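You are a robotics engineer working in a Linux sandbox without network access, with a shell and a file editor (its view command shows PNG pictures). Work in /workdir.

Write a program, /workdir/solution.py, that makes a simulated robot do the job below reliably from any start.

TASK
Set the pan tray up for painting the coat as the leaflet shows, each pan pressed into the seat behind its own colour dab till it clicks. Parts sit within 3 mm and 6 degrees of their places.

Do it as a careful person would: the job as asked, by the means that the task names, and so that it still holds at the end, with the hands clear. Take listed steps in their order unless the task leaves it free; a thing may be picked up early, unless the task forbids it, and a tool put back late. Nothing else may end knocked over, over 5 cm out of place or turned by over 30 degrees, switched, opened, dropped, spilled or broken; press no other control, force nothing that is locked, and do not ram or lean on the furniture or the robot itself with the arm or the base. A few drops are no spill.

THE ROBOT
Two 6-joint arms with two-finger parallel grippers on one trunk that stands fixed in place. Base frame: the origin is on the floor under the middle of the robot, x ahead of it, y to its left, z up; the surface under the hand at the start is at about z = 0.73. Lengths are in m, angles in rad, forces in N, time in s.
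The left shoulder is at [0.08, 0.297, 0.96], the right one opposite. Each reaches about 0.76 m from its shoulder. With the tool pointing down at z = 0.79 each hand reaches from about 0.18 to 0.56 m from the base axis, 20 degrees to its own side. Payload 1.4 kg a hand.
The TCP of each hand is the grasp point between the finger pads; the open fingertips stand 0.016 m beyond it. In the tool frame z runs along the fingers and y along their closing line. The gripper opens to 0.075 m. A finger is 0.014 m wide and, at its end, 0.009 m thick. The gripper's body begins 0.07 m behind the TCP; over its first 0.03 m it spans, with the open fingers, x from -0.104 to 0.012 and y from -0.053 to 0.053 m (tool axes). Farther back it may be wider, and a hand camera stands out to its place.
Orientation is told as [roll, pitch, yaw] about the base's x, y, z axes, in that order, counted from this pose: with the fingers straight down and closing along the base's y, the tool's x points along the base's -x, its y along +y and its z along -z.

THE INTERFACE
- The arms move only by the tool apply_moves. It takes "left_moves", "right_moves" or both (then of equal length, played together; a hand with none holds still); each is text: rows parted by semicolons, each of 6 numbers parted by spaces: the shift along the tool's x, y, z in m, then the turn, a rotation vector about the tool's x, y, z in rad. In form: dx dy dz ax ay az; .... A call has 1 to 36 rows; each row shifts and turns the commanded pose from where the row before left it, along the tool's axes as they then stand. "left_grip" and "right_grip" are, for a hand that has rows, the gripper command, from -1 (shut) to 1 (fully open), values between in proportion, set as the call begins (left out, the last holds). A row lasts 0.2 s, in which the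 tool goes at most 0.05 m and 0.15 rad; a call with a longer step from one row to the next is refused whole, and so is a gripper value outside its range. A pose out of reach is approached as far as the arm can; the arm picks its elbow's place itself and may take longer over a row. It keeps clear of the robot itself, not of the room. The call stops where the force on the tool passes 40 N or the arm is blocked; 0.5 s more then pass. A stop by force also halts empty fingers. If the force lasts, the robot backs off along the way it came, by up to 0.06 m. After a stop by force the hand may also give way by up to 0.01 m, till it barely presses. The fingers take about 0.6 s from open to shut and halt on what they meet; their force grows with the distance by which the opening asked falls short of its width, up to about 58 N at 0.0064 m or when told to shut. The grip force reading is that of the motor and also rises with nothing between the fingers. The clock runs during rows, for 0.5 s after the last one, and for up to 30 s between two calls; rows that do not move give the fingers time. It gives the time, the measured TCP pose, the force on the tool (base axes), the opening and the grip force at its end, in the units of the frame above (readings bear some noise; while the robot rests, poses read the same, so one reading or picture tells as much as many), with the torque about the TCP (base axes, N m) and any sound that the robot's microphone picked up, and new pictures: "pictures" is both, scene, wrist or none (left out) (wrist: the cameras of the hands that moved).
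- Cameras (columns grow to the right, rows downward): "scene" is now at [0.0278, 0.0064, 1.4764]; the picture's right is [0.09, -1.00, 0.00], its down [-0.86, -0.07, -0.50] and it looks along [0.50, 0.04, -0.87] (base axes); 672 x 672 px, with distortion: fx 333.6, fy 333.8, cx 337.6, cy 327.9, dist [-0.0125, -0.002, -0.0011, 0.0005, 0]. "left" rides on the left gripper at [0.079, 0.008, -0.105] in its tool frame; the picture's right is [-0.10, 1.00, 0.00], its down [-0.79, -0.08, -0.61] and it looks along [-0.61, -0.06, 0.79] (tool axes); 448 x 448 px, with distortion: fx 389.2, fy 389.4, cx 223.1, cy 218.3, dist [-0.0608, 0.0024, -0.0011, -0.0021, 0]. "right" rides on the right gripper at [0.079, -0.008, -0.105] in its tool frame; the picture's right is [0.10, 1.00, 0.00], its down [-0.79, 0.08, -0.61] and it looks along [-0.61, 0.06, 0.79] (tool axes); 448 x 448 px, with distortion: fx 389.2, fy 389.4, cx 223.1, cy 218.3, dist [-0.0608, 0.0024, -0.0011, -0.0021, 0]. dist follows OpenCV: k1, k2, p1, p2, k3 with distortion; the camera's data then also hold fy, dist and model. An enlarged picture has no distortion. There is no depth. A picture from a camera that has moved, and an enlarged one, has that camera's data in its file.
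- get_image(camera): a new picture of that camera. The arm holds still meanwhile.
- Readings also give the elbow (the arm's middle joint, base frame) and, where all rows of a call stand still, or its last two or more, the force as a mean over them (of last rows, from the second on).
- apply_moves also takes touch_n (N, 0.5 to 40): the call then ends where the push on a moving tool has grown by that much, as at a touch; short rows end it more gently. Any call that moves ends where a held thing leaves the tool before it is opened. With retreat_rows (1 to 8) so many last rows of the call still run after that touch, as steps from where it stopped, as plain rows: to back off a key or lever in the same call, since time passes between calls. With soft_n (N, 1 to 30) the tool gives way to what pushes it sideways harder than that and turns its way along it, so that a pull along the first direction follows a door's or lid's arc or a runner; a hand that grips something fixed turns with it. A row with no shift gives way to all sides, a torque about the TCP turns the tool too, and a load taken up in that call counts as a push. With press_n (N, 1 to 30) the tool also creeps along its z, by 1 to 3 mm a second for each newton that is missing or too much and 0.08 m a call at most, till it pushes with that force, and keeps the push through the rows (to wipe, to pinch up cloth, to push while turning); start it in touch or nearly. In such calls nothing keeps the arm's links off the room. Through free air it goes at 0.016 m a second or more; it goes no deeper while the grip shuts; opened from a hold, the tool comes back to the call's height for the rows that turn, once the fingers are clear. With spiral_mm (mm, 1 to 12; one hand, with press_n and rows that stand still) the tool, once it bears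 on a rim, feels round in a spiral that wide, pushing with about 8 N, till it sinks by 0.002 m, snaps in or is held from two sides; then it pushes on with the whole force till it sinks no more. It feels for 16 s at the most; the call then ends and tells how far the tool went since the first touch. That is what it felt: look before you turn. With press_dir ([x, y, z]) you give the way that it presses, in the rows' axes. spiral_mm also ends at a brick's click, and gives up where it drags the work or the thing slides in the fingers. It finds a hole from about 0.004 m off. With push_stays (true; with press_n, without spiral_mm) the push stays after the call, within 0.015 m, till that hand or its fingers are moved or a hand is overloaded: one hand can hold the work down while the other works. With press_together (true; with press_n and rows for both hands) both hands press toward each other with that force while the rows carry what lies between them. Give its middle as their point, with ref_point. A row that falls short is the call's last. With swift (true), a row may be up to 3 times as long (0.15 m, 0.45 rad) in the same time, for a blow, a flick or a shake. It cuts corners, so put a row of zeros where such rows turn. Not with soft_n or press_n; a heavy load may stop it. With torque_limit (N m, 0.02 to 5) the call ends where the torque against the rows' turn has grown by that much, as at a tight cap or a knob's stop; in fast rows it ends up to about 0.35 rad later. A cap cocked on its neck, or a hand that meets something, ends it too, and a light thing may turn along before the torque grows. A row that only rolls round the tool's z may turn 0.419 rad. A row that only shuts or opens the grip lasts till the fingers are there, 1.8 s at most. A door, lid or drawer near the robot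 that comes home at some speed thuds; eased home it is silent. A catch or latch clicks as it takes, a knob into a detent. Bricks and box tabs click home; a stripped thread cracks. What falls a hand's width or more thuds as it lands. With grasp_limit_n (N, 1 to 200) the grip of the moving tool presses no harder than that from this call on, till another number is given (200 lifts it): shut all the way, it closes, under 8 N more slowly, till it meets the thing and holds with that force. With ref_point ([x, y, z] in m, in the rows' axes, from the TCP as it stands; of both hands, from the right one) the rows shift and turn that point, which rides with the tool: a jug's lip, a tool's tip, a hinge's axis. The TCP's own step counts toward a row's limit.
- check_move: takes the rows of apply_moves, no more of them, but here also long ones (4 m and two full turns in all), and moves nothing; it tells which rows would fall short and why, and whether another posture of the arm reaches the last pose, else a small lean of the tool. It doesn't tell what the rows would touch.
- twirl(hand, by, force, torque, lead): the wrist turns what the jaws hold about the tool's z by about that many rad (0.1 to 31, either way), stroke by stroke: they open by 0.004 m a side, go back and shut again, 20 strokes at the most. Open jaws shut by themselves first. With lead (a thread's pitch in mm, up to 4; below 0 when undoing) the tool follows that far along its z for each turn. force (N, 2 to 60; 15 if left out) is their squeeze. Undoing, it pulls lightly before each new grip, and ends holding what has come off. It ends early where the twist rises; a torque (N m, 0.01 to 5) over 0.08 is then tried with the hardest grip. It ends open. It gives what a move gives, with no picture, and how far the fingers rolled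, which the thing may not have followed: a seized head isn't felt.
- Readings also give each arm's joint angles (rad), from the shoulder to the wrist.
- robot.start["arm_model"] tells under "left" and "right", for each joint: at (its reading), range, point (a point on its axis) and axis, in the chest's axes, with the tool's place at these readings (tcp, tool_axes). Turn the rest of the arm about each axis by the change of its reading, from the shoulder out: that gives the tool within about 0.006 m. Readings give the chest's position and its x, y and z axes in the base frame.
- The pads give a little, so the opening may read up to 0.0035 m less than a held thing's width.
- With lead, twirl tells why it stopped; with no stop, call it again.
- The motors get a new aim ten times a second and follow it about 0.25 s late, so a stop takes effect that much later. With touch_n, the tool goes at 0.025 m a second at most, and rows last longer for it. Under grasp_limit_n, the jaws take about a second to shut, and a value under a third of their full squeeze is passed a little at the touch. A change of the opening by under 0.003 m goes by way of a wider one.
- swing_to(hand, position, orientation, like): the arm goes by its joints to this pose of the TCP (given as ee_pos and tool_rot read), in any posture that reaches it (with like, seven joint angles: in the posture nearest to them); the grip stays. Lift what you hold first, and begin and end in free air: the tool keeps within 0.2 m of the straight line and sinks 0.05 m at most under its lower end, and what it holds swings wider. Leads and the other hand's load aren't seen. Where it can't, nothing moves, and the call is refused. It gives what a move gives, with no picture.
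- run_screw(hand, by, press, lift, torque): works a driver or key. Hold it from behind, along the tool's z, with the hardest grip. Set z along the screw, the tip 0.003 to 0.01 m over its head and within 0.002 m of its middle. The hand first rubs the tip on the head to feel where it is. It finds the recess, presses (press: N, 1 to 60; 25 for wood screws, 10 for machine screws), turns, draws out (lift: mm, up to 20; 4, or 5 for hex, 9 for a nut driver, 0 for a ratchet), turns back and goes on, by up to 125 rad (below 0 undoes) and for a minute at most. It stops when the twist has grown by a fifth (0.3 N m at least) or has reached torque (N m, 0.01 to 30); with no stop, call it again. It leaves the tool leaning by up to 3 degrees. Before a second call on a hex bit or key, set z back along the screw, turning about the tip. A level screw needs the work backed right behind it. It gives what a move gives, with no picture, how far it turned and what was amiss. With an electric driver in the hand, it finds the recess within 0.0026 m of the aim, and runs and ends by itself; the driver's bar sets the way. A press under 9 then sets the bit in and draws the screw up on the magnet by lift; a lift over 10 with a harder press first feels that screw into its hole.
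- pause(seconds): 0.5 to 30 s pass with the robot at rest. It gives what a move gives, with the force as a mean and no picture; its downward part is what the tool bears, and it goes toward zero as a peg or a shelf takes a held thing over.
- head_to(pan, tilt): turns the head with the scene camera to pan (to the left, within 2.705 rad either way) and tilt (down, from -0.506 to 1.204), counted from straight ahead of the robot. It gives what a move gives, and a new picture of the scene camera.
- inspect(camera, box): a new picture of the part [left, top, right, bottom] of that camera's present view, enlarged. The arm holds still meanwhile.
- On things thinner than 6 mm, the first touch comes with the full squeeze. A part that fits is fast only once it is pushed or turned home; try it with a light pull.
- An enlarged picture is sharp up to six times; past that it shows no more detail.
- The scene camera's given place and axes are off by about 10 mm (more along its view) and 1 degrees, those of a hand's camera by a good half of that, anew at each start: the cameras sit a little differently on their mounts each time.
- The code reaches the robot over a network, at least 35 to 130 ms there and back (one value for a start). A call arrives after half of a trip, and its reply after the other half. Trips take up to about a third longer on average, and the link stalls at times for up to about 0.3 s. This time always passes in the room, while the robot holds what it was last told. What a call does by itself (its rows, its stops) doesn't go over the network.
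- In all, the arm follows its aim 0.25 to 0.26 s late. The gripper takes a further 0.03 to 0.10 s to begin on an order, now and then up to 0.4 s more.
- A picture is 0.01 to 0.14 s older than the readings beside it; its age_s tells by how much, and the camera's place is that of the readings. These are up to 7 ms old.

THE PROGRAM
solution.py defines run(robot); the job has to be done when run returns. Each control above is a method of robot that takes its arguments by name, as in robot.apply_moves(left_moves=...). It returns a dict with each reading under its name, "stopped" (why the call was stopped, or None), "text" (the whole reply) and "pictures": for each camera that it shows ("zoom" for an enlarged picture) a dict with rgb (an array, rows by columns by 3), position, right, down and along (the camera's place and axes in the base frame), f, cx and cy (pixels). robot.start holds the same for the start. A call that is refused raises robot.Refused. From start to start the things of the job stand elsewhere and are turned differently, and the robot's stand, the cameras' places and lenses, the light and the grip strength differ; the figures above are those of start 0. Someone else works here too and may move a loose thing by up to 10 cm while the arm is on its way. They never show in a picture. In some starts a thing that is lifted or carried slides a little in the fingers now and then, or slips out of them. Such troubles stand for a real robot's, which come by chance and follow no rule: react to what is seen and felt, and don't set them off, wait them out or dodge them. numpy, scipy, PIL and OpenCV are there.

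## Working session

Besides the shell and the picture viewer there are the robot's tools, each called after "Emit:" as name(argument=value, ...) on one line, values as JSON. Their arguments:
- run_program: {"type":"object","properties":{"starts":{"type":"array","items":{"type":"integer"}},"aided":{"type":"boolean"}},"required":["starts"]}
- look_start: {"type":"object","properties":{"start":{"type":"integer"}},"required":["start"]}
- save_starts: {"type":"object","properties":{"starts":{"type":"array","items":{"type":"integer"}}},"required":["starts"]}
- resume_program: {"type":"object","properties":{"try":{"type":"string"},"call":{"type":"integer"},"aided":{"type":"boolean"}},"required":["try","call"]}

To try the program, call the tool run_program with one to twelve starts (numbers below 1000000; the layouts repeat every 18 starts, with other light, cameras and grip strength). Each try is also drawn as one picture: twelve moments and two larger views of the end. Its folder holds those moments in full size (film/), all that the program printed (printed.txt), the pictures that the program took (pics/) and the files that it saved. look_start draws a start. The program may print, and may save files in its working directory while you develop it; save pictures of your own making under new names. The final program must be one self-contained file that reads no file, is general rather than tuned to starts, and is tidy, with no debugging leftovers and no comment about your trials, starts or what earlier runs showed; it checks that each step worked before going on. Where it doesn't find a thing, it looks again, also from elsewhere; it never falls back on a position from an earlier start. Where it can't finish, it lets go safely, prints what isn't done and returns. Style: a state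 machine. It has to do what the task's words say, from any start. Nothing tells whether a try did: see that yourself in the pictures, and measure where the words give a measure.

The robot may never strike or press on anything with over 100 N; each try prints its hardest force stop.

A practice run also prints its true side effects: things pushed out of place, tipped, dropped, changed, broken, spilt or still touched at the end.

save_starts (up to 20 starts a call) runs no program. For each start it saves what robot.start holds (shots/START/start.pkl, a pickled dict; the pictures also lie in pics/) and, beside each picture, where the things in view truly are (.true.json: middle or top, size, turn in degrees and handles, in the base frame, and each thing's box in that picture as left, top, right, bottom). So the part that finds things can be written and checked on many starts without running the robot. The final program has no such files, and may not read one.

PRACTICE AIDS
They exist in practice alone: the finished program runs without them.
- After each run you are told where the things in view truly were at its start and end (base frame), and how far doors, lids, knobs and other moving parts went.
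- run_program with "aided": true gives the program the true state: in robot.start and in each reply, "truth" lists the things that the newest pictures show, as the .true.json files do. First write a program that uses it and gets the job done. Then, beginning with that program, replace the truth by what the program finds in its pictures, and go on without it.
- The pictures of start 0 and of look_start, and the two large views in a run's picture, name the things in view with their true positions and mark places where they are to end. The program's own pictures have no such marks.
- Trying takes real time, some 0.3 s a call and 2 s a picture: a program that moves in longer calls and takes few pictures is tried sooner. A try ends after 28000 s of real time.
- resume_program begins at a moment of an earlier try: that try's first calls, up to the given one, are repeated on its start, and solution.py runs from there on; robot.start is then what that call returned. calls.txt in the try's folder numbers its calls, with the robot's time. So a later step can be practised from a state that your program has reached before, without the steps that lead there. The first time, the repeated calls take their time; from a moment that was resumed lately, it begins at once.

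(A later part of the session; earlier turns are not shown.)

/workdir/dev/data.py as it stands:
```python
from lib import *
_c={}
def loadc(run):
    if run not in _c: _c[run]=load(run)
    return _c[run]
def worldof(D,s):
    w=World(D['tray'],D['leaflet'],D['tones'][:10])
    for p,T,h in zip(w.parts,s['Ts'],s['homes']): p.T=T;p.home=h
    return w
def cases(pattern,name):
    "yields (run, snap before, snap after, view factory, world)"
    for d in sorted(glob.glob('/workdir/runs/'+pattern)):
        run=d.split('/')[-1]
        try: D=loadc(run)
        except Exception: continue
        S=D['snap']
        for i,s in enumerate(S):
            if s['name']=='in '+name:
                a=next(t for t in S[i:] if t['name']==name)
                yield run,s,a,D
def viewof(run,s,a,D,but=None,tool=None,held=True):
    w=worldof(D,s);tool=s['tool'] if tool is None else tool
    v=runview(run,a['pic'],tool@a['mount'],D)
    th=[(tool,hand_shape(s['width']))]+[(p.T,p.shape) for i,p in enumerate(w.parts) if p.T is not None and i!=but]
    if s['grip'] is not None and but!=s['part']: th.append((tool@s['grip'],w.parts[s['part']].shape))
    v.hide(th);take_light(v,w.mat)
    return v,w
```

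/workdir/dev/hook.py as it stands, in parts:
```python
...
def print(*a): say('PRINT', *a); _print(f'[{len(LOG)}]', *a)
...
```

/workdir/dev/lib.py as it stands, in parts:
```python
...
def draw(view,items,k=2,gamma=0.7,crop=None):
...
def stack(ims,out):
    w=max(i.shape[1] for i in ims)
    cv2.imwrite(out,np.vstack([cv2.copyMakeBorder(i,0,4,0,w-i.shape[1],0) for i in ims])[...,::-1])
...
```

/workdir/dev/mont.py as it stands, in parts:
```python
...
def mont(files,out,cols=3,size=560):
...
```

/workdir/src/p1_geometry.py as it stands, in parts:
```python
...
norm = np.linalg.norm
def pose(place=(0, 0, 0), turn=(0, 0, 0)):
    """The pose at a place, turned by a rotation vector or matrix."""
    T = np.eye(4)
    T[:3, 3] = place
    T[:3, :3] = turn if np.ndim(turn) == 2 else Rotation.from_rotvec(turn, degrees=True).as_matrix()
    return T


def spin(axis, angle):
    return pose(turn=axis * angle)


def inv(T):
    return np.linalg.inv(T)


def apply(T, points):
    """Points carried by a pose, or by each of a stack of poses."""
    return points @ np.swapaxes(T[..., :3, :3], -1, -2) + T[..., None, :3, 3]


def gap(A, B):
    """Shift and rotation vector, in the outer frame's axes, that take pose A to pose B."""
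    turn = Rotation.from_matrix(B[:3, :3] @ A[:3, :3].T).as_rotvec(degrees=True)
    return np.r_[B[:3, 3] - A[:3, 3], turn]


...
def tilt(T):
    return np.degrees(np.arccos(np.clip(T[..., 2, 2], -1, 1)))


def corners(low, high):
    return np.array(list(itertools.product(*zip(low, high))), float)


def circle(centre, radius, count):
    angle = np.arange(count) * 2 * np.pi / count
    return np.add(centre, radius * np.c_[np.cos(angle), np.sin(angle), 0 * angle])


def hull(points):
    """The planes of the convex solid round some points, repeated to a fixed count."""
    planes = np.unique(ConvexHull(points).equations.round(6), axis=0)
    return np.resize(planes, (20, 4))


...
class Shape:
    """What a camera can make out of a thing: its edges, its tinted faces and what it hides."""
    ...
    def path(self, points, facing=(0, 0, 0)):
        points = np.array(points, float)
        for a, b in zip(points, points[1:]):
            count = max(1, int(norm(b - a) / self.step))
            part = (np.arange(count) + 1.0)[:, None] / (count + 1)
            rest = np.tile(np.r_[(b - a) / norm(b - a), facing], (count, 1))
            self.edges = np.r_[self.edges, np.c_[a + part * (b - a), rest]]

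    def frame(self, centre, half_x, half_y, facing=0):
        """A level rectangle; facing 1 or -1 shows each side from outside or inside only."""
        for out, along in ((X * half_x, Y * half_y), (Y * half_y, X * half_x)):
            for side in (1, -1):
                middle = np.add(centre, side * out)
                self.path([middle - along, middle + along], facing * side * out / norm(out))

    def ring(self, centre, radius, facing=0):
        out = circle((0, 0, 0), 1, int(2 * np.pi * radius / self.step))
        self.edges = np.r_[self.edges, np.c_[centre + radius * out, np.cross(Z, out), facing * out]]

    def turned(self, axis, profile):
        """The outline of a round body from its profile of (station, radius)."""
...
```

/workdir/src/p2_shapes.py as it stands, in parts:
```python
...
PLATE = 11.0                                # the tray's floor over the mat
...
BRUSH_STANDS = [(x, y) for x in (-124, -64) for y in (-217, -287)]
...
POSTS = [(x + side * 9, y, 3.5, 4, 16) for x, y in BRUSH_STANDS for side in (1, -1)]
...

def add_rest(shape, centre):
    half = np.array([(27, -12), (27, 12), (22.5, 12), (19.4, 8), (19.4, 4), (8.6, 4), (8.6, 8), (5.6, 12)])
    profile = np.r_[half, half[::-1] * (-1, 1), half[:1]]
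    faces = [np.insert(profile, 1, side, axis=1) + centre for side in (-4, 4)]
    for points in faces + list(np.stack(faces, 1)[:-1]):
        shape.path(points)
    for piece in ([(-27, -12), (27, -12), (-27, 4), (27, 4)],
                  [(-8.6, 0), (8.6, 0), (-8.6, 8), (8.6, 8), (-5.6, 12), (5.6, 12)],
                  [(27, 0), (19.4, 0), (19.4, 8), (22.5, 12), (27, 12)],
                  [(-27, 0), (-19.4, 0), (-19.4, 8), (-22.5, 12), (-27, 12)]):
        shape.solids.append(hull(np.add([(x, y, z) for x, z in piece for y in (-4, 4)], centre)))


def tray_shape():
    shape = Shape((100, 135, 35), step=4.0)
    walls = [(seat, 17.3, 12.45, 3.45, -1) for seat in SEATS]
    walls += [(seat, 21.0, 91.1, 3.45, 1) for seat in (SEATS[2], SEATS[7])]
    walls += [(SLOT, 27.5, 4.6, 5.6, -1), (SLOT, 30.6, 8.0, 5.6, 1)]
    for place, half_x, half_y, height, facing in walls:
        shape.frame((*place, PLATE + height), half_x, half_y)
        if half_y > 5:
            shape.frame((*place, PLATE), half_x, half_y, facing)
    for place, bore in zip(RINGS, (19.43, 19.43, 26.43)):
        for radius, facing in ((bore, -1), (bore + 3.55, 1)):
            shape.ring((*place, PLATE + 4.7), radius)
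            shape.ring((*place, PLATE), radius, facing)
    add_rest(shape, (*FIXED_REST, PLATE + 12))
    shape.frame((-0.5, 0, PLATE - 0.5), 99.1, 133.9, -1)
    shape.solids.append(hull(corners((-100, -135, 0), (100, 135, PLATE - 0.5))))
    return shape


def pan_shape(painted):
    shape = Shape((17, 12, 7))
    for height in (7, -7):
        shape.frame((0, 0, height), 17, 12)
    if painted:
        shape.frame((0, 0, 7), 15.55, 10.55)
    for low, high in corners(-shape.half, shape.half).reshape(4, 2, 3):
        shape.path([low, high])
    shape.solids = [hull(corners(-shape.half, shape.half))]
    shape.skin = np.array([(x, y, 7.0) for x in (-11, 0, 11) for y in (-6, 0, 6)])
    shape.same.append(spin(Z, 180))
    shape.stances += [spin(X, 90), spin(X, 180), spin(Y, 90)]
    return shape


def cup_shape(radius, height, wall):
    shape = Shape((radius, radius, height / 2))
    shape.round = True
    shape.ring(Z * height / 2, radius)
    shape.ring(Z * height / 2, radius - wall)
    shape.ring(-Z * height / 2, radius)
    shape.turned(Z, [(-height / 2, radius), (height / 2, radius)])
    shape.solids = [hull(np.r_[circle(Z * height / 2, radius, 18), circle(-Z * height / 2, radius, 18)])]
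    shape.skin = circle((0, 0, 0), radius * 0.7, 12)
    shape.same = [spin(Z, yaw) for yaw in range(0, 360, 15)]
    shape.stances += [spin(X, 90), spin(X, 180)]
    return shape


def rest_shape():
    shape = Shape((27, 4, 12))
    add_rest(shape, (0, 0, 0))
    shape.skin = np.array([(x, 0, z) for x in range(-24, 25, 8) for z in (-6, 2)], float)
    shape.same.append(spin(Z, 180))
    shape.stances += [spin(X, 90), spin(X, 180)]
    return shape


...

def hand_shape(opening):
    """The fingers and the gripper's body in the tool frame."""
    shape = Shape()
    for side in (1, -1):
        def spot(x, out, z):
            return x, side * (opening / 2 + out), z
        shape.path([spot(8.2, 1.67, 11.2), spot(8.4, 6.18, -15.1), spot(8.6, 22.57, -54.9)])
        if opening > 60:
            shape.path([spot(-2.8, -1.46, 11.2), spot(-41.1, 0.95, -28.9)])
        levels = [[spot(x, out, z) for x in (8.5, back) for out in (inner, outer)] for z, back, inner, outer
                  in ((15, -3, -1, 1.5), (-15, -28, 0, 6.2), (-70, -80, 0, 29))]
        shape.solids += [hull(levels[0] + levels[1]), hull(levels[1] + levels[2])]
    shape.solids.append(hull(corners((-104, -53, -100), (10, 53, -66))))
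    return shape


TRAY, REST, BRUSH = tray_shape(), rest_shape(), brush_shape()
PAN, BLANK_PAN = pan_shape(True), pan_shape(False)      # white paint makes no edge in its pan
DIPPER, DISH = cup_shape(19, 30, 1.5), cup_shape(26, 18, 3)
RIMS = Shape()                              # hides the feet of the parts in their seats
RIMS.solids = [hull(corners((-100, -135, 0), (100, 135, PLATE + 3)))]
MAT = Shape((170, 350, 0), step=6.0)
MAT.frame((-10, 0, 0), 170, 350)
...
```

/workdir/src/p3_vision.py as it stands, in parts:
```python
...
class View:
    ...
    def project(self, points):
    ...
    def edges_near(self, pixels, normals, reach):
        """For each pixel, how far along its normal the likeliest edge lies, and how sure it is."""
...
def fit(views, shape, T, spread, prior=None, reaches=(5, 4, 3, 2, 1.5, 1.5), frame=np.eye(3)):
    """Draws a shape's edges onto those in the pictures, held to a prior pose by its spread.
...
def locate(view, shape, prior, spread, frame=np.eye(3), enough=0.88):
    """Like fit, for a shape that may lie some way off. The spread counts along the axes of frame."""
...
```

View /tmp/a.png

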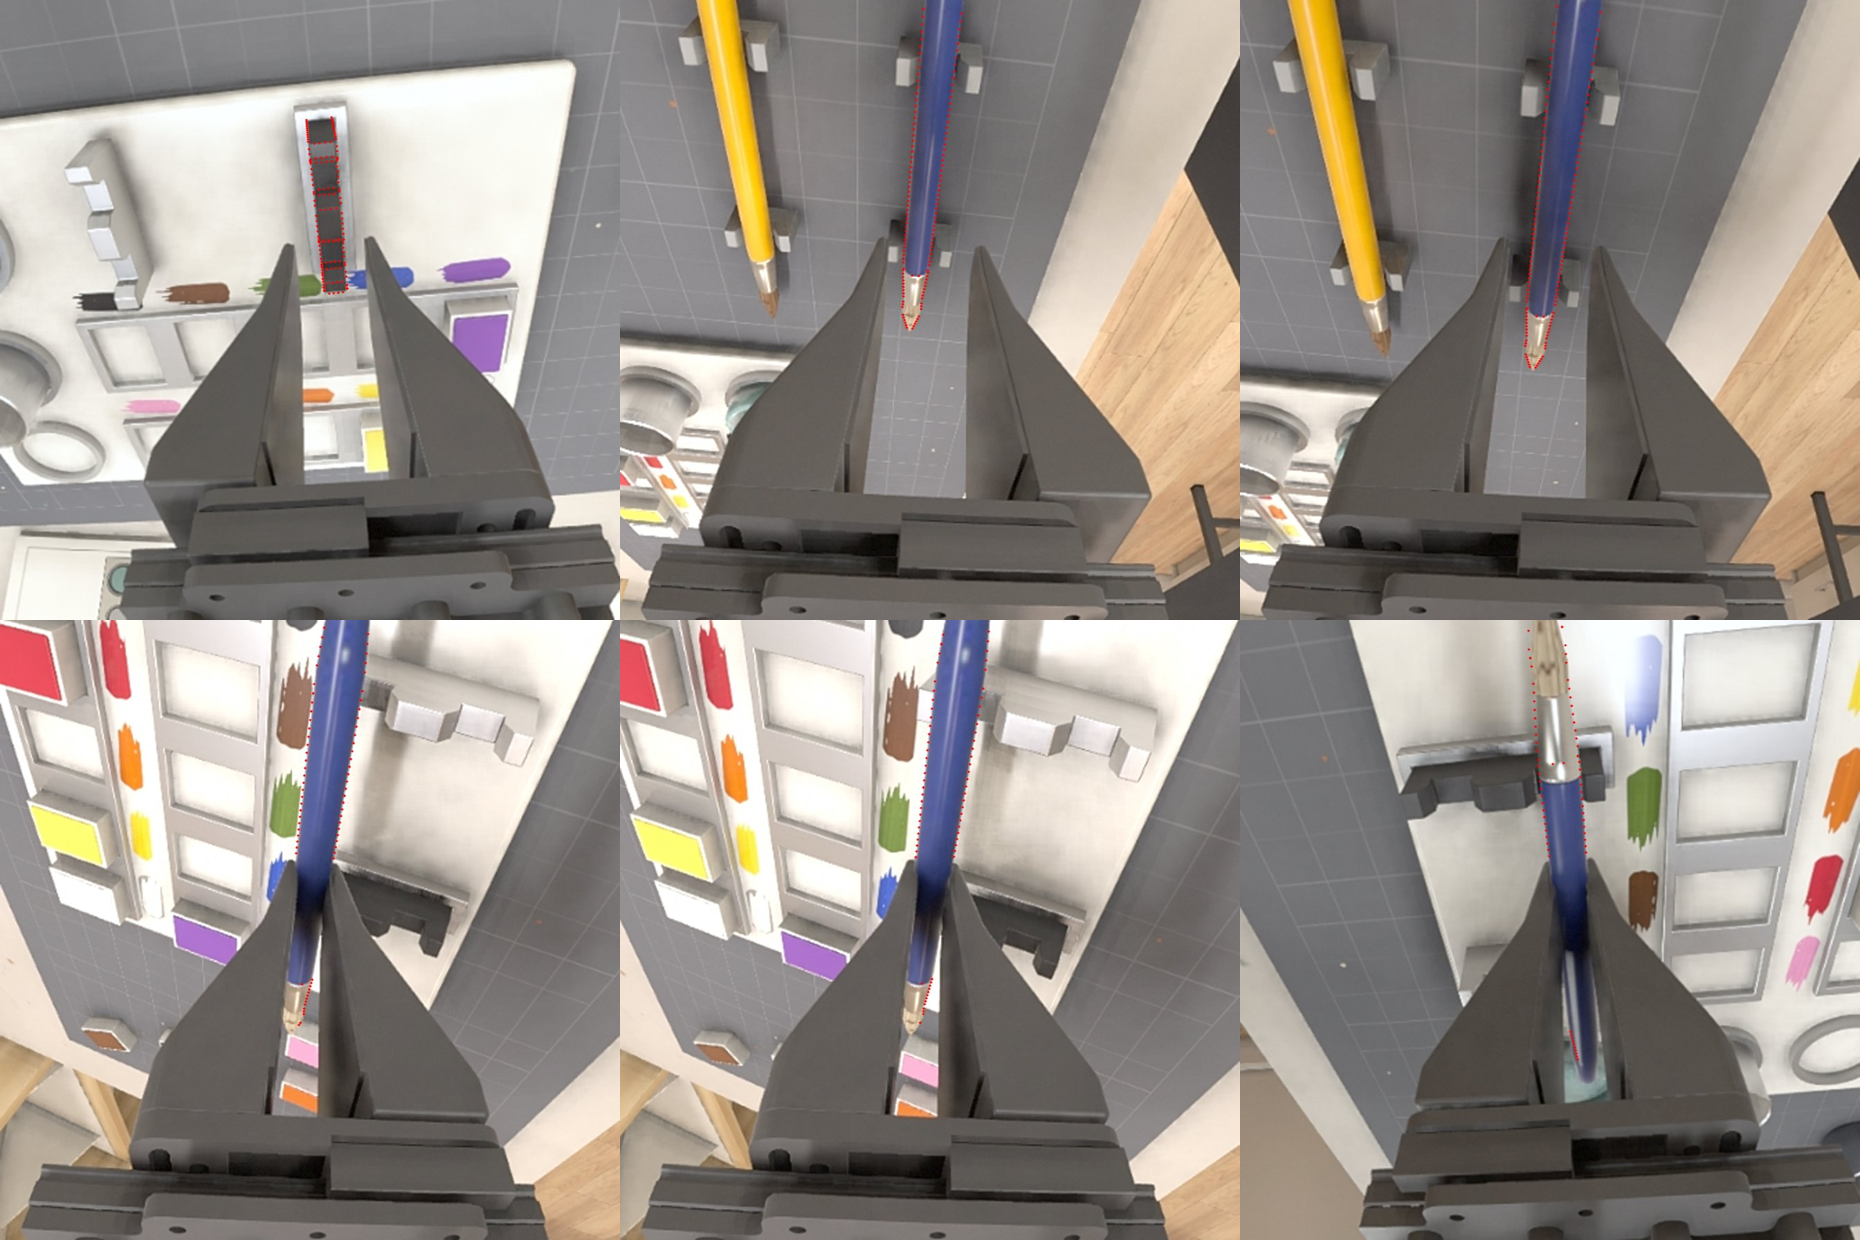

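```bash
cd /workdir; python3 - <<'E'
def sub(f,a,b):
    s=open(f).read(); assert s.count(a)==1,(f,a,s.count(a)); open(f,'w').write(s.replace(a,b))
f='src/p1_geometry.py'
sub(f,'''    def ring(self''','''    def block(self, centre, half):
        for side in (1, -1):
            self.frame(centre + Z * side * half[2], *half[:2])
        box = corners(np.subtract(centre, half), np.add(centre, half))
        for upright in box.reshape(4, 2, 3):
            self.path(upright)
        self.solids.append(hull(box))

    def ring(self''')
open(f,'a').write('''

class Cup(Shape):
    """A round vessel with a rounded lip."""

    def __init__(self, radius, height, wall, floor):
        super().__init__((radius, radius, height / 2))
        self.wall, self.floor = wall, floor - height / 2
        self.round = True
        self.ring(-Z * height / 2, radius)
        self.turned(Z, [(-height / 2, radius), (height / 2, radius)])
        self.solids = [hull(np.r_[circle(Z * height / 2, radius, 18), circle(-Z * height / 2, radius, 18)])]
        self.skin = circle((0, 0, 0), radius * 0.7, 12)
        self.same = [spin(Z, yaw) for yaw in range(0, 360, 15)]
        self.stances += [spin(X, 90), spin(X, 180)]

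    def seen_from(self, eye):
        radius, _, top = self.half
        out = circle((0, 0, 0), 1, int(2 * np.pi * radius / self.step))
        along = np.cross(Z, out)
        lip = out * (radius - self.wall / 2) + Z * (top - self.wall / 2)
        grazing = np.cross(along, eye - lip)
        grazing /= norm(grazing, axis=1)[:, None]
        found = [np.hstack(super().seen_from(eye))]
        for normals in (grazing, -grazing):
            clear = (normals[:, 2] > -0.3) & ((eye[2] > top) | (out @ eye > radius))
            found.append(np.c_[lip + normals * self.wall / 2, along][clear])
        if eye[2] > top:
            floor = out * (radius - self.wall) + Z * self.floor
            mouth = floor + (eye - floor) * (top - self.floor) / (eye[2] - self.floor)
            found.append(np.c_[floor, along][norm(mouth[:, :2], axis=1) < radius - self.wall - 0.5])
        return np.hsplit(np.concatenate(found), 2)
''')
f='src/p2_shapes.py'
s=open(f).read()
a=s.index('def cup_shape');b=s.index('def rest_shape')
s=s[:a]+s[b:]
open(f,'w').write(s)
sub(f,'''    for height in (7, -7):
        shape.frame((0, 0, height), 17, 12)
    if painted:
        shape.frame((0, 0, 7), 15.55, 10.55)
    for low, high in corners(-shape.half, shape.half).reshape(4, 2, 3):
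        shape.path([low, high])
    shape.solids = [hull(corners(-shape.half, shape.half))]
''','''    shape.block((0, 0, 0), shape.half)
    if painted:
        shape.frame((0, 0, 7), 15.55, 10.55)
''')
sub(f,'''cup_shape(19, 30, 1.5), cup_shape(26, 18, 3)''','''Cup(19, 30, 1.5, 2), Cup(26, 18, 3, 3)''')
sub(f,'''RIMS = Shape()                              # hides the feet of the parts in their seats
RIMS.solids = [hull(corners((-100, -135, 0), (100, 135, PLATE + 3)))]
''','''STANDS = stands_shape()
''')
sub(f,'''def hand_shape(''','''def stands_shape():
    shape = Shape()
    for x, y, half_x, half_y, top in POSTS:
        shape.block((x, y, (top + 8) / 2), (half_x, half_y, (top - 8) / 2))
    shape.edges = shape.edges[shape.edges[:, 2] > 8.1]
    for x, y in BRUSH_STANDS:
        shape.path([(x - 12.5, y - 4, 0), (x + 12.5, y - 4, 0), (x + 12.5, y + 4, 0), (x - 12.5, y + 4, 0), (x - 12.5, y - 4, 0)])
        shape.solids.append(hull(corners((x - 12.5, y - 4, 0), (x + 12.5, y + 4, 8))))
    return shape


def hand_shape(''')
E
cd dev; cat > t8.py <<'E'
from data import *
ims=[]
for run,s,a,D in cases('014*','spot'):
    if a['part']==14 and a['Ts'][14] is not None and a['Ts'][14][2,3]<755:
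        v,w=viewof(run,s,a,D);p=w.parts[14]
        T,sup,sd=locate(v,STANDS,w.mat,(8,8,5,1.5,1.5,1.5))
        tool=w.mat@inv(T)@s['tool'];v,w=viewof(run,s,a,D,but=14,tool=tool)
        B,sb,sdb=locate(v,BRUSH,p.T,(8,8,5,1.5,1.5,3))
        print(run,a['pic'],round(sup,2),sd,'d',gap(s['tool'],tool).round(1),'| brush',round(sb,2),gap(w.mat@pose((-124,-252,13),Z*90),B))
        c=v.project(apply(w.mat,np.array([(-110,-287,8)])))[0]
        if a['pic']<400 or run[-1]=='6': ims.append(draw(v,[(STANDS,w.mat),(BRUSH,B)],k=4,crop=(*c,110)))
mont(ims[:4],'/tmp/a.png',2,800)
E
python3 t8.py
```

```text
014_start0 553 0.63 [0.49 0.25 1.22 0.3  0.32 0.1 ] d [ 1.6  4.6  1.9  1.1 -0.   0. ] | brush 0.83 [ 1.34  2.47  1.6  -0.51 -0.01  0.16]
014_start0 555 0.57 [0.7  0.26 1.03 0.21 0.35 0.14] d [ 1.   0.7  2.6 -0.2 -0.2  0. ] | brush 0.81 [ 0.33  3.28  0.57 -0.51 -0.01  0.  ]
014_start2 363 0.57 [0.53 0.32 1.12 0.2  0.28 0.13] d [-0.7  4.1 -4.3  1.   0.2 -0.3] | brush 0.93 [ 0.94  1.37 -3.18 -0.66 -0.   -0.08]
014_start2 366 0.6 [0.53 0.27 0.88 0.17 0.24 0.13] d [ 1.7  4.4 -1.9  0.4  0.3 -0.5] | brush 0.92 [ 0.08  3.06 -1.67 -0.09  0.   -0.26]
014_start6 742 0.64 [0.67 0.25 1.06 0.21 0.32 0.14] d [ 0.6  1.8  3.4 -0.8 -1.2  0.1] | brush 0.92 [-0.29  7.87 -4.85  0.78  0.01 -0.13]
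014_start6 745 0.66 [0.57 0.22 0.85 0.19 0.24 0.11] d [ 0.6  1.8  1.8 -0.1 -1.1  0.2] | brush 0.9 [ 1.12  3.13  0.44 -0.16 -0.    0.08]
```

View /tmp/a.png

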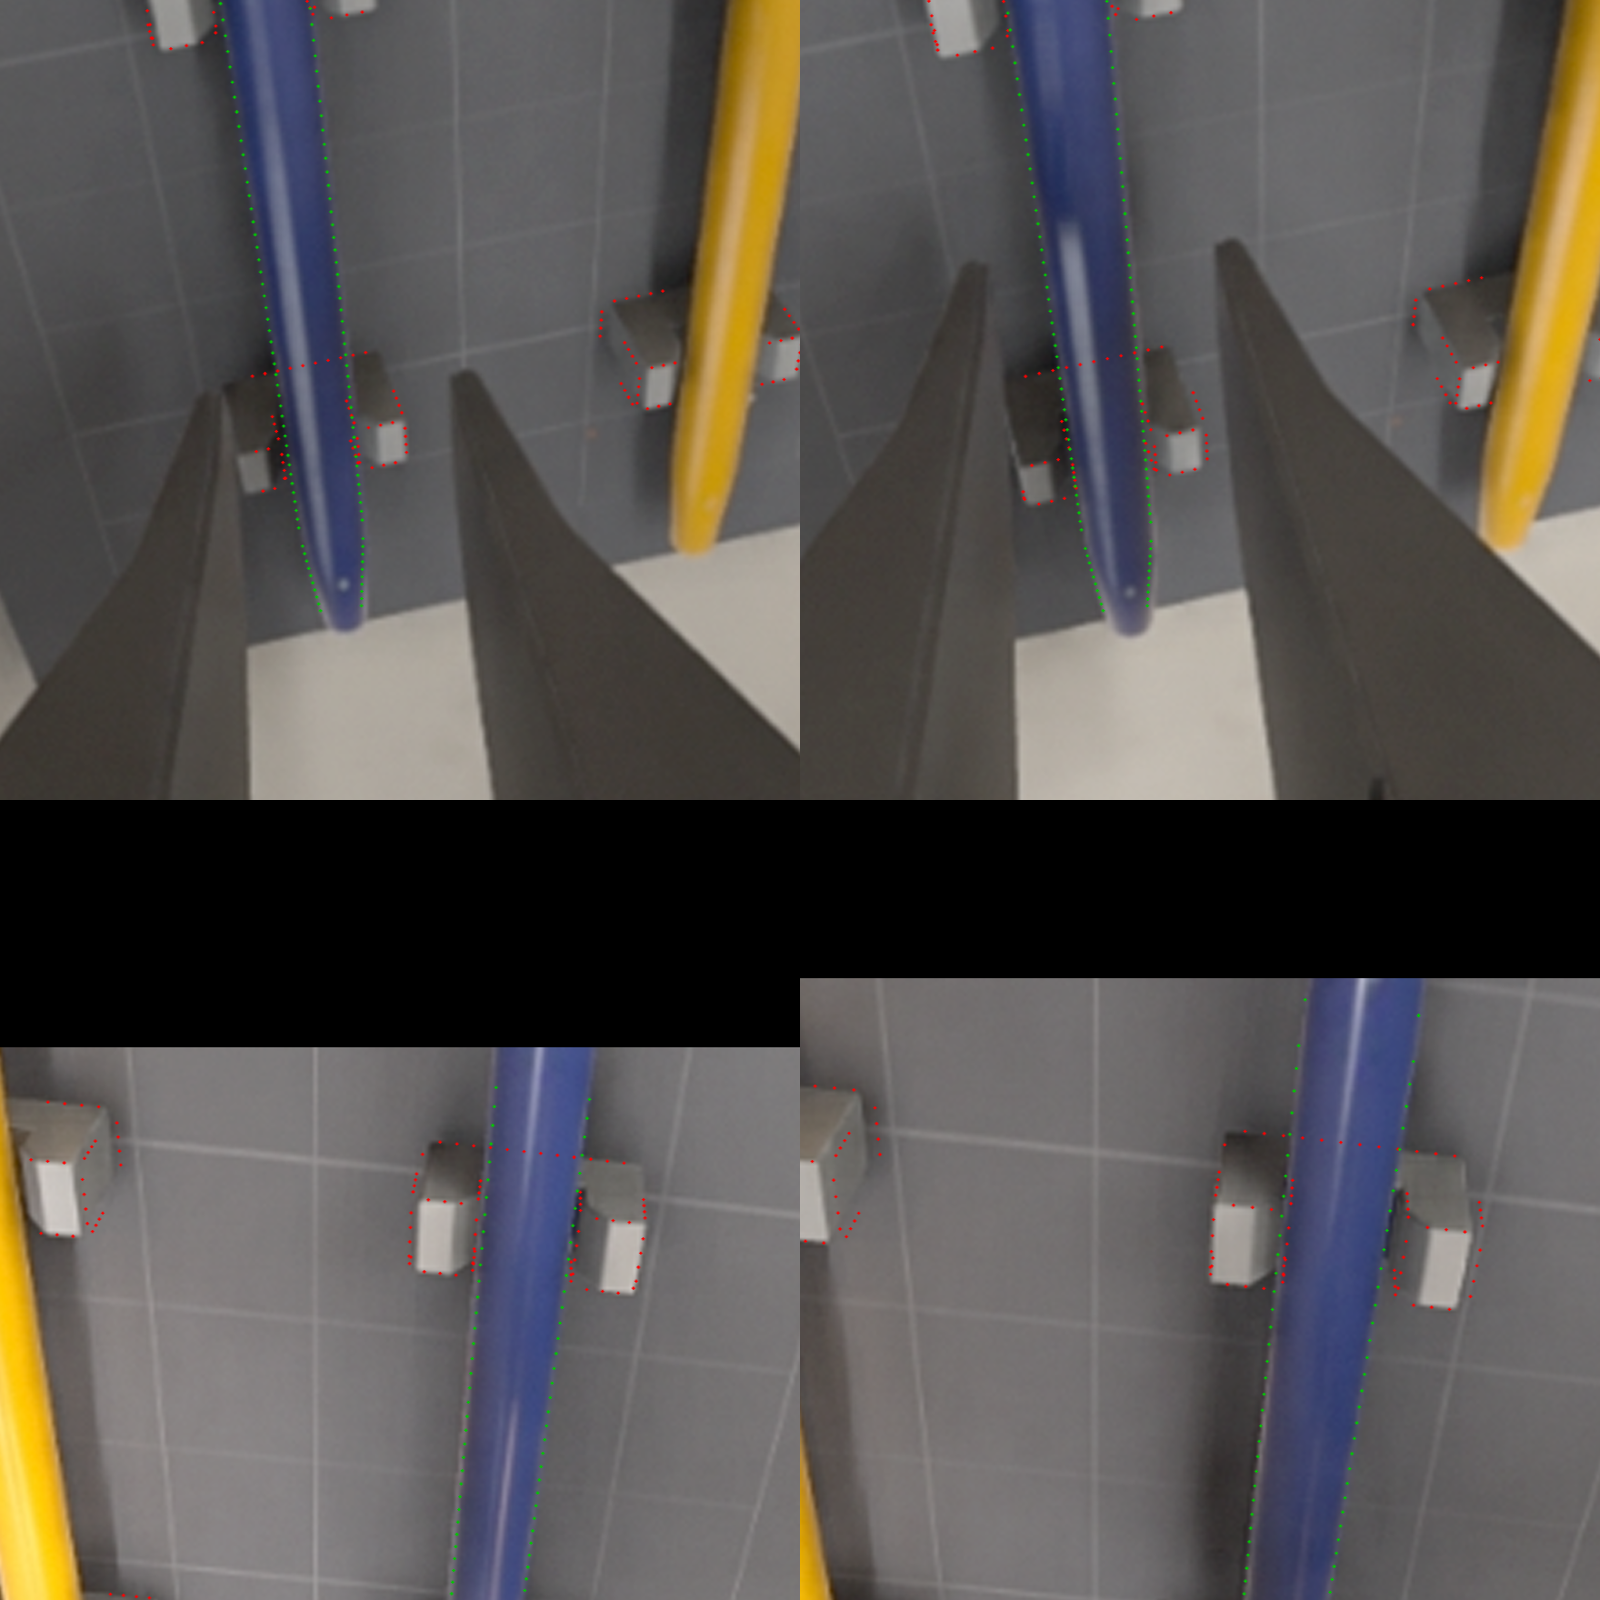

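```bash
cd /workdir; python3 - <<'E'
def sub(f,a,b):
    s=open(f).read(); assert s.count(a)==1,(f,a,s.count(a)); open(f,'w').write(s.replace(a,b))
f='src/p1_geometry.py'
sub(f,'''    def block(self, centre, half):
        for side in (1, -1):
            self.frame(centre + Z * side * half[2], *half[:2])
        box = corners(np.subtract(centre, half), np.add(centre, half))
        for upright in box.reshape(4, 2, 3):
            self.path(upright)
        self.solids.append(hull(box))
''','''    def slab(self, centre, half_y, profile, pieces):
        """A plate from the right half of its outline in x and z, and that of its convex pieces."""
        def faces(points):
            return [np.insert(np.array(points, float), 1, side * half_y, axis=1) + centre for side in (-1, 1)]
        outline = faces(profile + [(-x, z) for x, z in profile[::-1]] + profile[:1])
        for points in outline + list(np.stack(outline, 1)[:-1]):
            self.path(points)
        for piece in pieces:
            halves = [faces([(side * x, z) for x, z in piece]) for side in (1, -1)]
            for points in [halves[0] + halves[1]] if min(piece)[0] == 0 else halves:
                self.solids.append(hull(np.concatenate(points)))
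''')
f='src/p2_shapes.py'
s=open(f).read()
a=s.index('def add_rest');b=s.index('def tray_shape')
s=s[:a]+'''def add_rest(shape, centre):
    shape.slab(centre, 4, [(27, -12), (27, 12), (22.5, 12), (19.4, 8), (19.4, 4), (8.6, 4), (8.6, 8), (5.6, 12)],
               [[(0, -12), (27, -12), (27, 4)], [(0, 0), (8.6, 0), (8.6, 8), (5.6, 12)],
                [(27, 0), (19.4, 0), (19.4, 8), (22.5, 12), (27, 12)]])


'''+s[b:]
a=s.index('def stands_shape');b=s.index('def hand_shape')
s=s[:a]+'''def stands_shape(w=12,h=16,t=8.5,c=12,n=5.4,d=4):
    shape = Shape()
    for x, y in BRUSH_STANDS:
        shape.slab((x, y, 0), d, [(w, 0), (w, h), (t, h), (n, c), (n, 8)],
                   [[(0, 0), (w, 0), (w, 8)], [(w, 0), (w, h), (t, h), (n, c), (n, 0)]])
    return shape


'''+s[b:]
s=s.replace('''    shape.block((0, 0, 0), shape.half)
''','''    shape.slab((0, 0, 0), 12, [(17, -7), (17, 7)], [[(0, -7), (17, -7), (17, 7)]])
''')
open(f,'w').write(s)
E
cd dev; cat > calib.py <<'E'
from data import *
def score(v,shape,T,spread,prior):
    T,sup,_=fit([v],shape,T,spread,prior,reaches=(3,2,1.5,1.5))
    pts,px,n=v.outline(shape,T);off,sure=v.edges_near(px,n,1.5)
    return T,np.mean(sure*np.exp(-off**2/(2*.5**2))),sup
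def tune(make,params,steps,items,rounds=3):
    def ev(p):
        sh=make(**p);r=[score(v,sh,T,sp,T) for v,T,sp in items];return np.mean([x[1] for x in r]),np.mean([x[2] for x in r]),[x[0] for x in r]
    best=ev(params);print('start',params,round(best[0],3),round(best[1],3),flush=True)
    for rd in range(rounds):
        for k,st in steps.items():
            for sg in (1,-1):
                moved_=False
                while True:
                    p=dict(params);p[k]=round(p[k]+sg*st/(1+rd),3);r=ev(p)
                    if r[0]>best[0]+0.0005: best,params,moved_=r,p,True
                    else: break
                if moved_: break
        print(params,round(best[0],3),round(best[1],3),flush=True)
    return params,best[2]
E
cat > t10.py <<'E'
from calib import *
mode=sys.argv[1];items=[]
if mode=='stands':
    for run,s,a,D in cases('014*','spot'):
        if a['part']==14 and a['Ts'][14] is not None and a['Ts'][14][2,3]<755:
            v,w=viewof(run,a,a,D);sp=(8,8,5,1.5,1.5,1.5)
            items.append((v,locate(v,STANDS,w.mat,sp)[0],sp))
    tune(stands_shape,dict(w=12,h=16,t=8.5,c=12,n=5.4,d=4),dict(w=.3,h=.5,t=.3,c=.5,n=.3,d=.2),items)
else:
    idx=dict(dipper=11,dish=12)[mode];shape=DIPPER if idx==11 else DISH
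    for name in ('spot','feel'):
        for run,s,a,D in cases('014*',name):
            if a['part']==idx and (a['grip'] is not None or a['Ts'][idx] is not None and tilt(a['Ts'][idx])<5):
                v,w=viewof(run,a,a,D,but=idx);T=a['tool']@a['grip'] if name=='feel' else a['Ts'][idx];sp=(3,3,3,1.5,1.5,1)
                T,sup,_=locate(v,shape,T,sp)
                if sup>0.5: items.append((v,T,sp))
    print(len(items))
    R,H=shape.half[0],2*shape.half[2]
    def make(wall,floor,foot,lift):
        c=Cup(R,H,wall,floor);c.edges=c.edges[:0];c.ring(Z*(lift-H/2),R-foot);c.solids=[hull(np.r_[circle(Z*H/2,R,18),circle(Z*(lift-H/2),R-foot,18)])];return c
    tune(make,dict(wall=shape.wall,floor=shape.floor+H/2,foot=0,lift=0),dict(wall=.3,floor=.6,foot=.3,lift=.5),items)
E
export OMP_NUM_THREADS=1; (python3 t10.py stands; python3 t10.py dish) & python3 t10.py dipper > /tmp/o; wait; cat /tmp/o
```

```text
start {'w': 12, 'h': 16, 't': 8.5, 'c': 12, 'n': 5.4, 'd': 4} 0.565 0.736
{'w': 12, 'h': 15.5, 't': 8.2, 'c': 11.5, 'n': 5.4, 'd': 4} 0.67 0.795
{'w': 11.85, 'h': 15.5, 't': 8.2, 'c': 11.5, 'n': 5.4, 'd': 3.9} 0.708 0.8
{'w': 11.85, 'h': 15.5, 't': 8.2, 'c': 11.667, 'n': 5.4, 'd': 3.9} 0.71 0.801
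29
start {'wall': 3, 'floor': np.float64(3.0), 'foot': 0, 'lift': 0} 0.582 0.731
{'wall': 3, 'floor': np.float64(3.6), 'foot': 0.3, 'lift': 0} 0.61 0.757
{'wall': 3.15, 'floor': np.float64(3.9), 'foot': 0.3, 'lift': 0.5} 0.631 0.767
{'wall': 3.15, 'floor': np.float64(4.1), 'foot': 0.3, 'lift': 0.5} 0.635 0.771
26
start {'wall': 1.5, 'floor': np.float64(2.0), 'foot': 0, 'lift': 0} 0.562 0.708
{'wall': 1.5, 'floor': np.float64(0.8), 'foot': 0.3, 'lift': 0.5} 0.624 0.771
{'wall': 1.5, 'floor': np.float64(1.1), 'foot': 0.3, 'lift': 0.75} 0.632 0.777
{'wall': 1.5, 'floor': np.float64(1.3), 'foot': 0.3, 'lift': 1.084} 0.637 0.78
```

```bash
cd /workdir; python3 - <<'E'
def sub(f,a,b):
    s=open(f).read(); assert s.count(a)==1,(f,a,s.count(a)); open(f,'w').write(s.replace(a,b))
f='src/p2_shapes.py'
s=open(f).read()
a=s.index('def stands_shape');b=s.index('def hand_shape')
s=s[:a]+'''def stands_shape():
    shape = Shape()
    horn = [(11.85, 0), (11.85, 15.5), (8.2, 15.5), (5.4, 11.6), (5.4, 8)]
    for x, y in BRUSH_STANDS:
        shape.slab((x, y, 0), 3.9, horn, [[(0, 0), (11.85, 0), (11.85, 8)], horn])
    return shape


'''+s[b:]
open(f,'w').write(s)
sub(f,"Cup(19, 30, 1.5, 2), Cup(26, 18, 3, 3)","Cup(19, 30, 1.5, 1.4), Cup(26, 18, 3.15, 4)")
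f='src/p1_geometry.py'
sub(f,'''        self.ring(-Z * height / 2, radius)
''','''        self.ring(Z * (0.7 - height / 2), radius - 0.3)
''')
sub(f,'''circle(-Z * height / 2, radius, 18)''','''self.edges[::3, :3][:0], circle(Z * (0.7 - height / 2), radius - 0.3, 18)'''.replace("self.edges[::3, :3][:0], ",""))
sub(f,'''            halves = [faces([(side * x, z) for x, z in piece]) for side in (1, -1)]
            for points in [halves[0] + halves[1]] if min(piece)[0] == 0 else halves:
                self.solids.append(hull(np.concatenate(points)))
''','''            right, left = (np.concatenate(faces([(side * x, z) for x, z in piece])) for side in (1, -1))
            self.solids += [hull(np.r_[right, left])] if min(piece)[0] == 0 else [hull(right), hull(left)]
''')
E
cd dev; cat > t11.py <<'E'
from calib import *
mode=sys.argv[1];items=[]
def rims(w,p):
    R=Shape();R.solids=[hull(corners((-100,-135,0),(100,135,PLATE+p.depth)))];return (w.tray,R)
if mode=='rest':
    for run,s,a,D in cases('014*','take_bearing'):
        if (run=='014_start0' and a['pic'] in (365,413)) or (run=='014_start6' and (a['pic'] in (506,676) or 735<a['pic']<830)):
            v,w=viewof(run,a,a,D,but=13);p=w.parts[13]
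            if fit([v],TRAY,w.tray,(1,1,1,.3,.3,.3),reaches=(1.5,))[1]<0.8: continue
            v.blocks.append((inv(v.camera)@w.tray,rims(w,p)[1]))
            if len(v.outline(REST,p.goal)[0])>60: items.append((v,p.goal,(.3,.3,.05,.5,.05,.3)))
    print(len(items))
    def make(L=27,top=12,t=22.5,n=19.4,c=8,f=4,m=8.6,mt=5.6,d=4):
        s=Shape((27,4,12));s.slab((0,0,0),d,[(L,-12),(L,top),(t,top),(n,c),(n,f),(m,f),(m,c),(mt,top)],[[(0,-12),(L,-12),(L,f)],[(0,0),(m,0),(m,c),(mt,top)],[(L,0),(n,0),(n,c),(t,top),(L,top)]]);return s
    p,Ts=tune(make,dict(L=27,top=12,t=22.5,n=19.4,c=8,f=4,m=8.6,mt=5.6,d=4),dict(L=.2,top=.3,t=.3,n=.3,c=.4,f=.4,m=.3,mt=.3,d=.1),items)
    for (v,T,_) in items: print(gap(T,fit([v],make(**p),T,(3,3,3,4,4,4))[0]),gap(T,fit([v],REST,T,(3,3,3,4,4,4))[0]))
else:
    for run,s,a,D in cases('014*','spot'):
        if a['part']==14 and a['Ts'][14] is not None and a['Ts'][14][2,3]<755:
            v,w=viewof(run,a,a,D);T=locate(v,STANDS,w.mat,(8,8,5,1.5,1.5,1.5))[0]
            v,w=viewof(run,a,a,D,tool=w.mat@inv(T)@a['tool'],but=14);v.blocks=v.blocks[:1]
            for x in (-124,-64):
                B=w.mat@pose((x,-252,13),Z*90);B,sup,_=locate(v,BRUSH,B,(1,3,.1,.1,.1,.5));print(run,a['pic'],x,round(sup,2),(inv(w.mat)@B)[:3,3]);items.append((v,B,(.5,1,.1,.1,.1,.3)))
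    ims=[]
    for v,B,_ in items:
        for st in (-70,60):
            c=v.project(apply(B,np.array([(st,0,0)])))[0]
            if (c>20).all() and (c<428).all() and len(ims)<8: ims.append(draw(v,[(BRUSH,B)],k=5,crop=(*c,50)))
    mont(ims,'/tmp/a.png',4,450)
E
export OMP_NUM_THREADS=1; python3 t11.py rest & python3 t11.py brush > /tmp/o; wait; cat /tmp/o
```

```text
10
start {'L': 27, 'top': 12, 't': 22.5, 'n': 19.4, 'c': 8, 'f': 4, 'm': 8.6, 'mt': 5.6, 'd': 4} 0.581 0.769
{'L': 26.8, 'top': 11.4, 't': 22.5, 'n': 19.4, 'c': 7.6, 'f': 3.6, 'm': 8.6, 'mt': 5.6, 'd': 3.9} 0.667 0.814
{'L': 26.9, 'top': 11.4, 't': 22.35, 'n': 19.4, 'c': 7.6, 'f': 3.6, 'm': 8.6, 'mt': 5.75, 'd': 3.9} 0.677 0.824
{'L': 26.9, 'top': 11.4, 't': 22.35, 'n': 19.4, 'c': 7.6, 'f': 3.6, 'm': 8.6, 'mt': 5.75, 'd': 3.9} 0.677 0.824
[ 0.27  0.21 -0.47 -0.41 -0.56  0.03] [ 1.18  0.06 -2.36 -0.67 -1.07  0.1 ]
[ 1.09 -0.29 -1.12 -0.5  -1.    0.33] [ 2.17 -0.38 -3.24 -0.29 -1.86  0.45]
[-3.2   0.24  4.84  0.51  2.31 -0.7 ] [-1.82  0.01  3.19 -1.01  0.46 -0.44]
[-0.57  0.21  1.33  0.07  0.89 -0.32] [ 0.04  0.19 -0.02 -0.01  0.39 -0.37]
[ 0.   -0.31  0.53 -1.34  0.16  0.18] [ 0.11 -0.23  0.08 -1.2   0.02  0.14]
[ 0.33 -0.63  0.5   0.15 -0.11  0.42] [ 0.42 -0.54  0.02 -0.04 -0.19  0.86]
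[ 0.35  0.55 -0.27  0.37 -0.16  0.19] [ 0.37  1.01 -1.33  0.51 -0.09  0.29]
[-0.01  0.79  0.18  1.24 -0.64  0.48] [-0.07  0.56 -0.99  1.22 -0.43  0.64]
[ 0.22  1.06  0.77  1.4  -1.59  0.91] [ 0.18  0.88 -0.25  1.03 -1.61  1.12]
[ 0.28  0.56 -0.08  1.23 -1.06  0.46] [ 0.25  0.36 -1.28  1.3  -1.5   0.68]
014_start0 553 -124 0.84 [-123.28 -248.83   13.01]
014_start0 553 -64 0.97 [ -63.53 -249.19   13.  ]
014_start0 555 -124 0.81 [-123.26 -249.06   13.  ]
014_start0 555 -64 0.96 [ -63.56 -249.65   13.01]
014_start2 363 -124 0.93 [-123.78 -247.84   12.99]
014_start2 363 -64 0.97 [ -63.6  -251.85   13.  ]
014_start2 366 -124 0.83 [-123.7  -247.84   12.99]
014_start2 366 -64 0.95 [ -63.65 -249.84   13.  ]
014_start6 742 -124 0.93 [-123.31 -248.91   13.01]
014_start6 742 -64 0.97 [ -63.59 -249.51   13.  ]
014_start6 745 -124 0.9 [-123.34 -249.13   13.  ]
014_start6 745 -64 0.96 [ -63.63 -249.6    13.  ]
```

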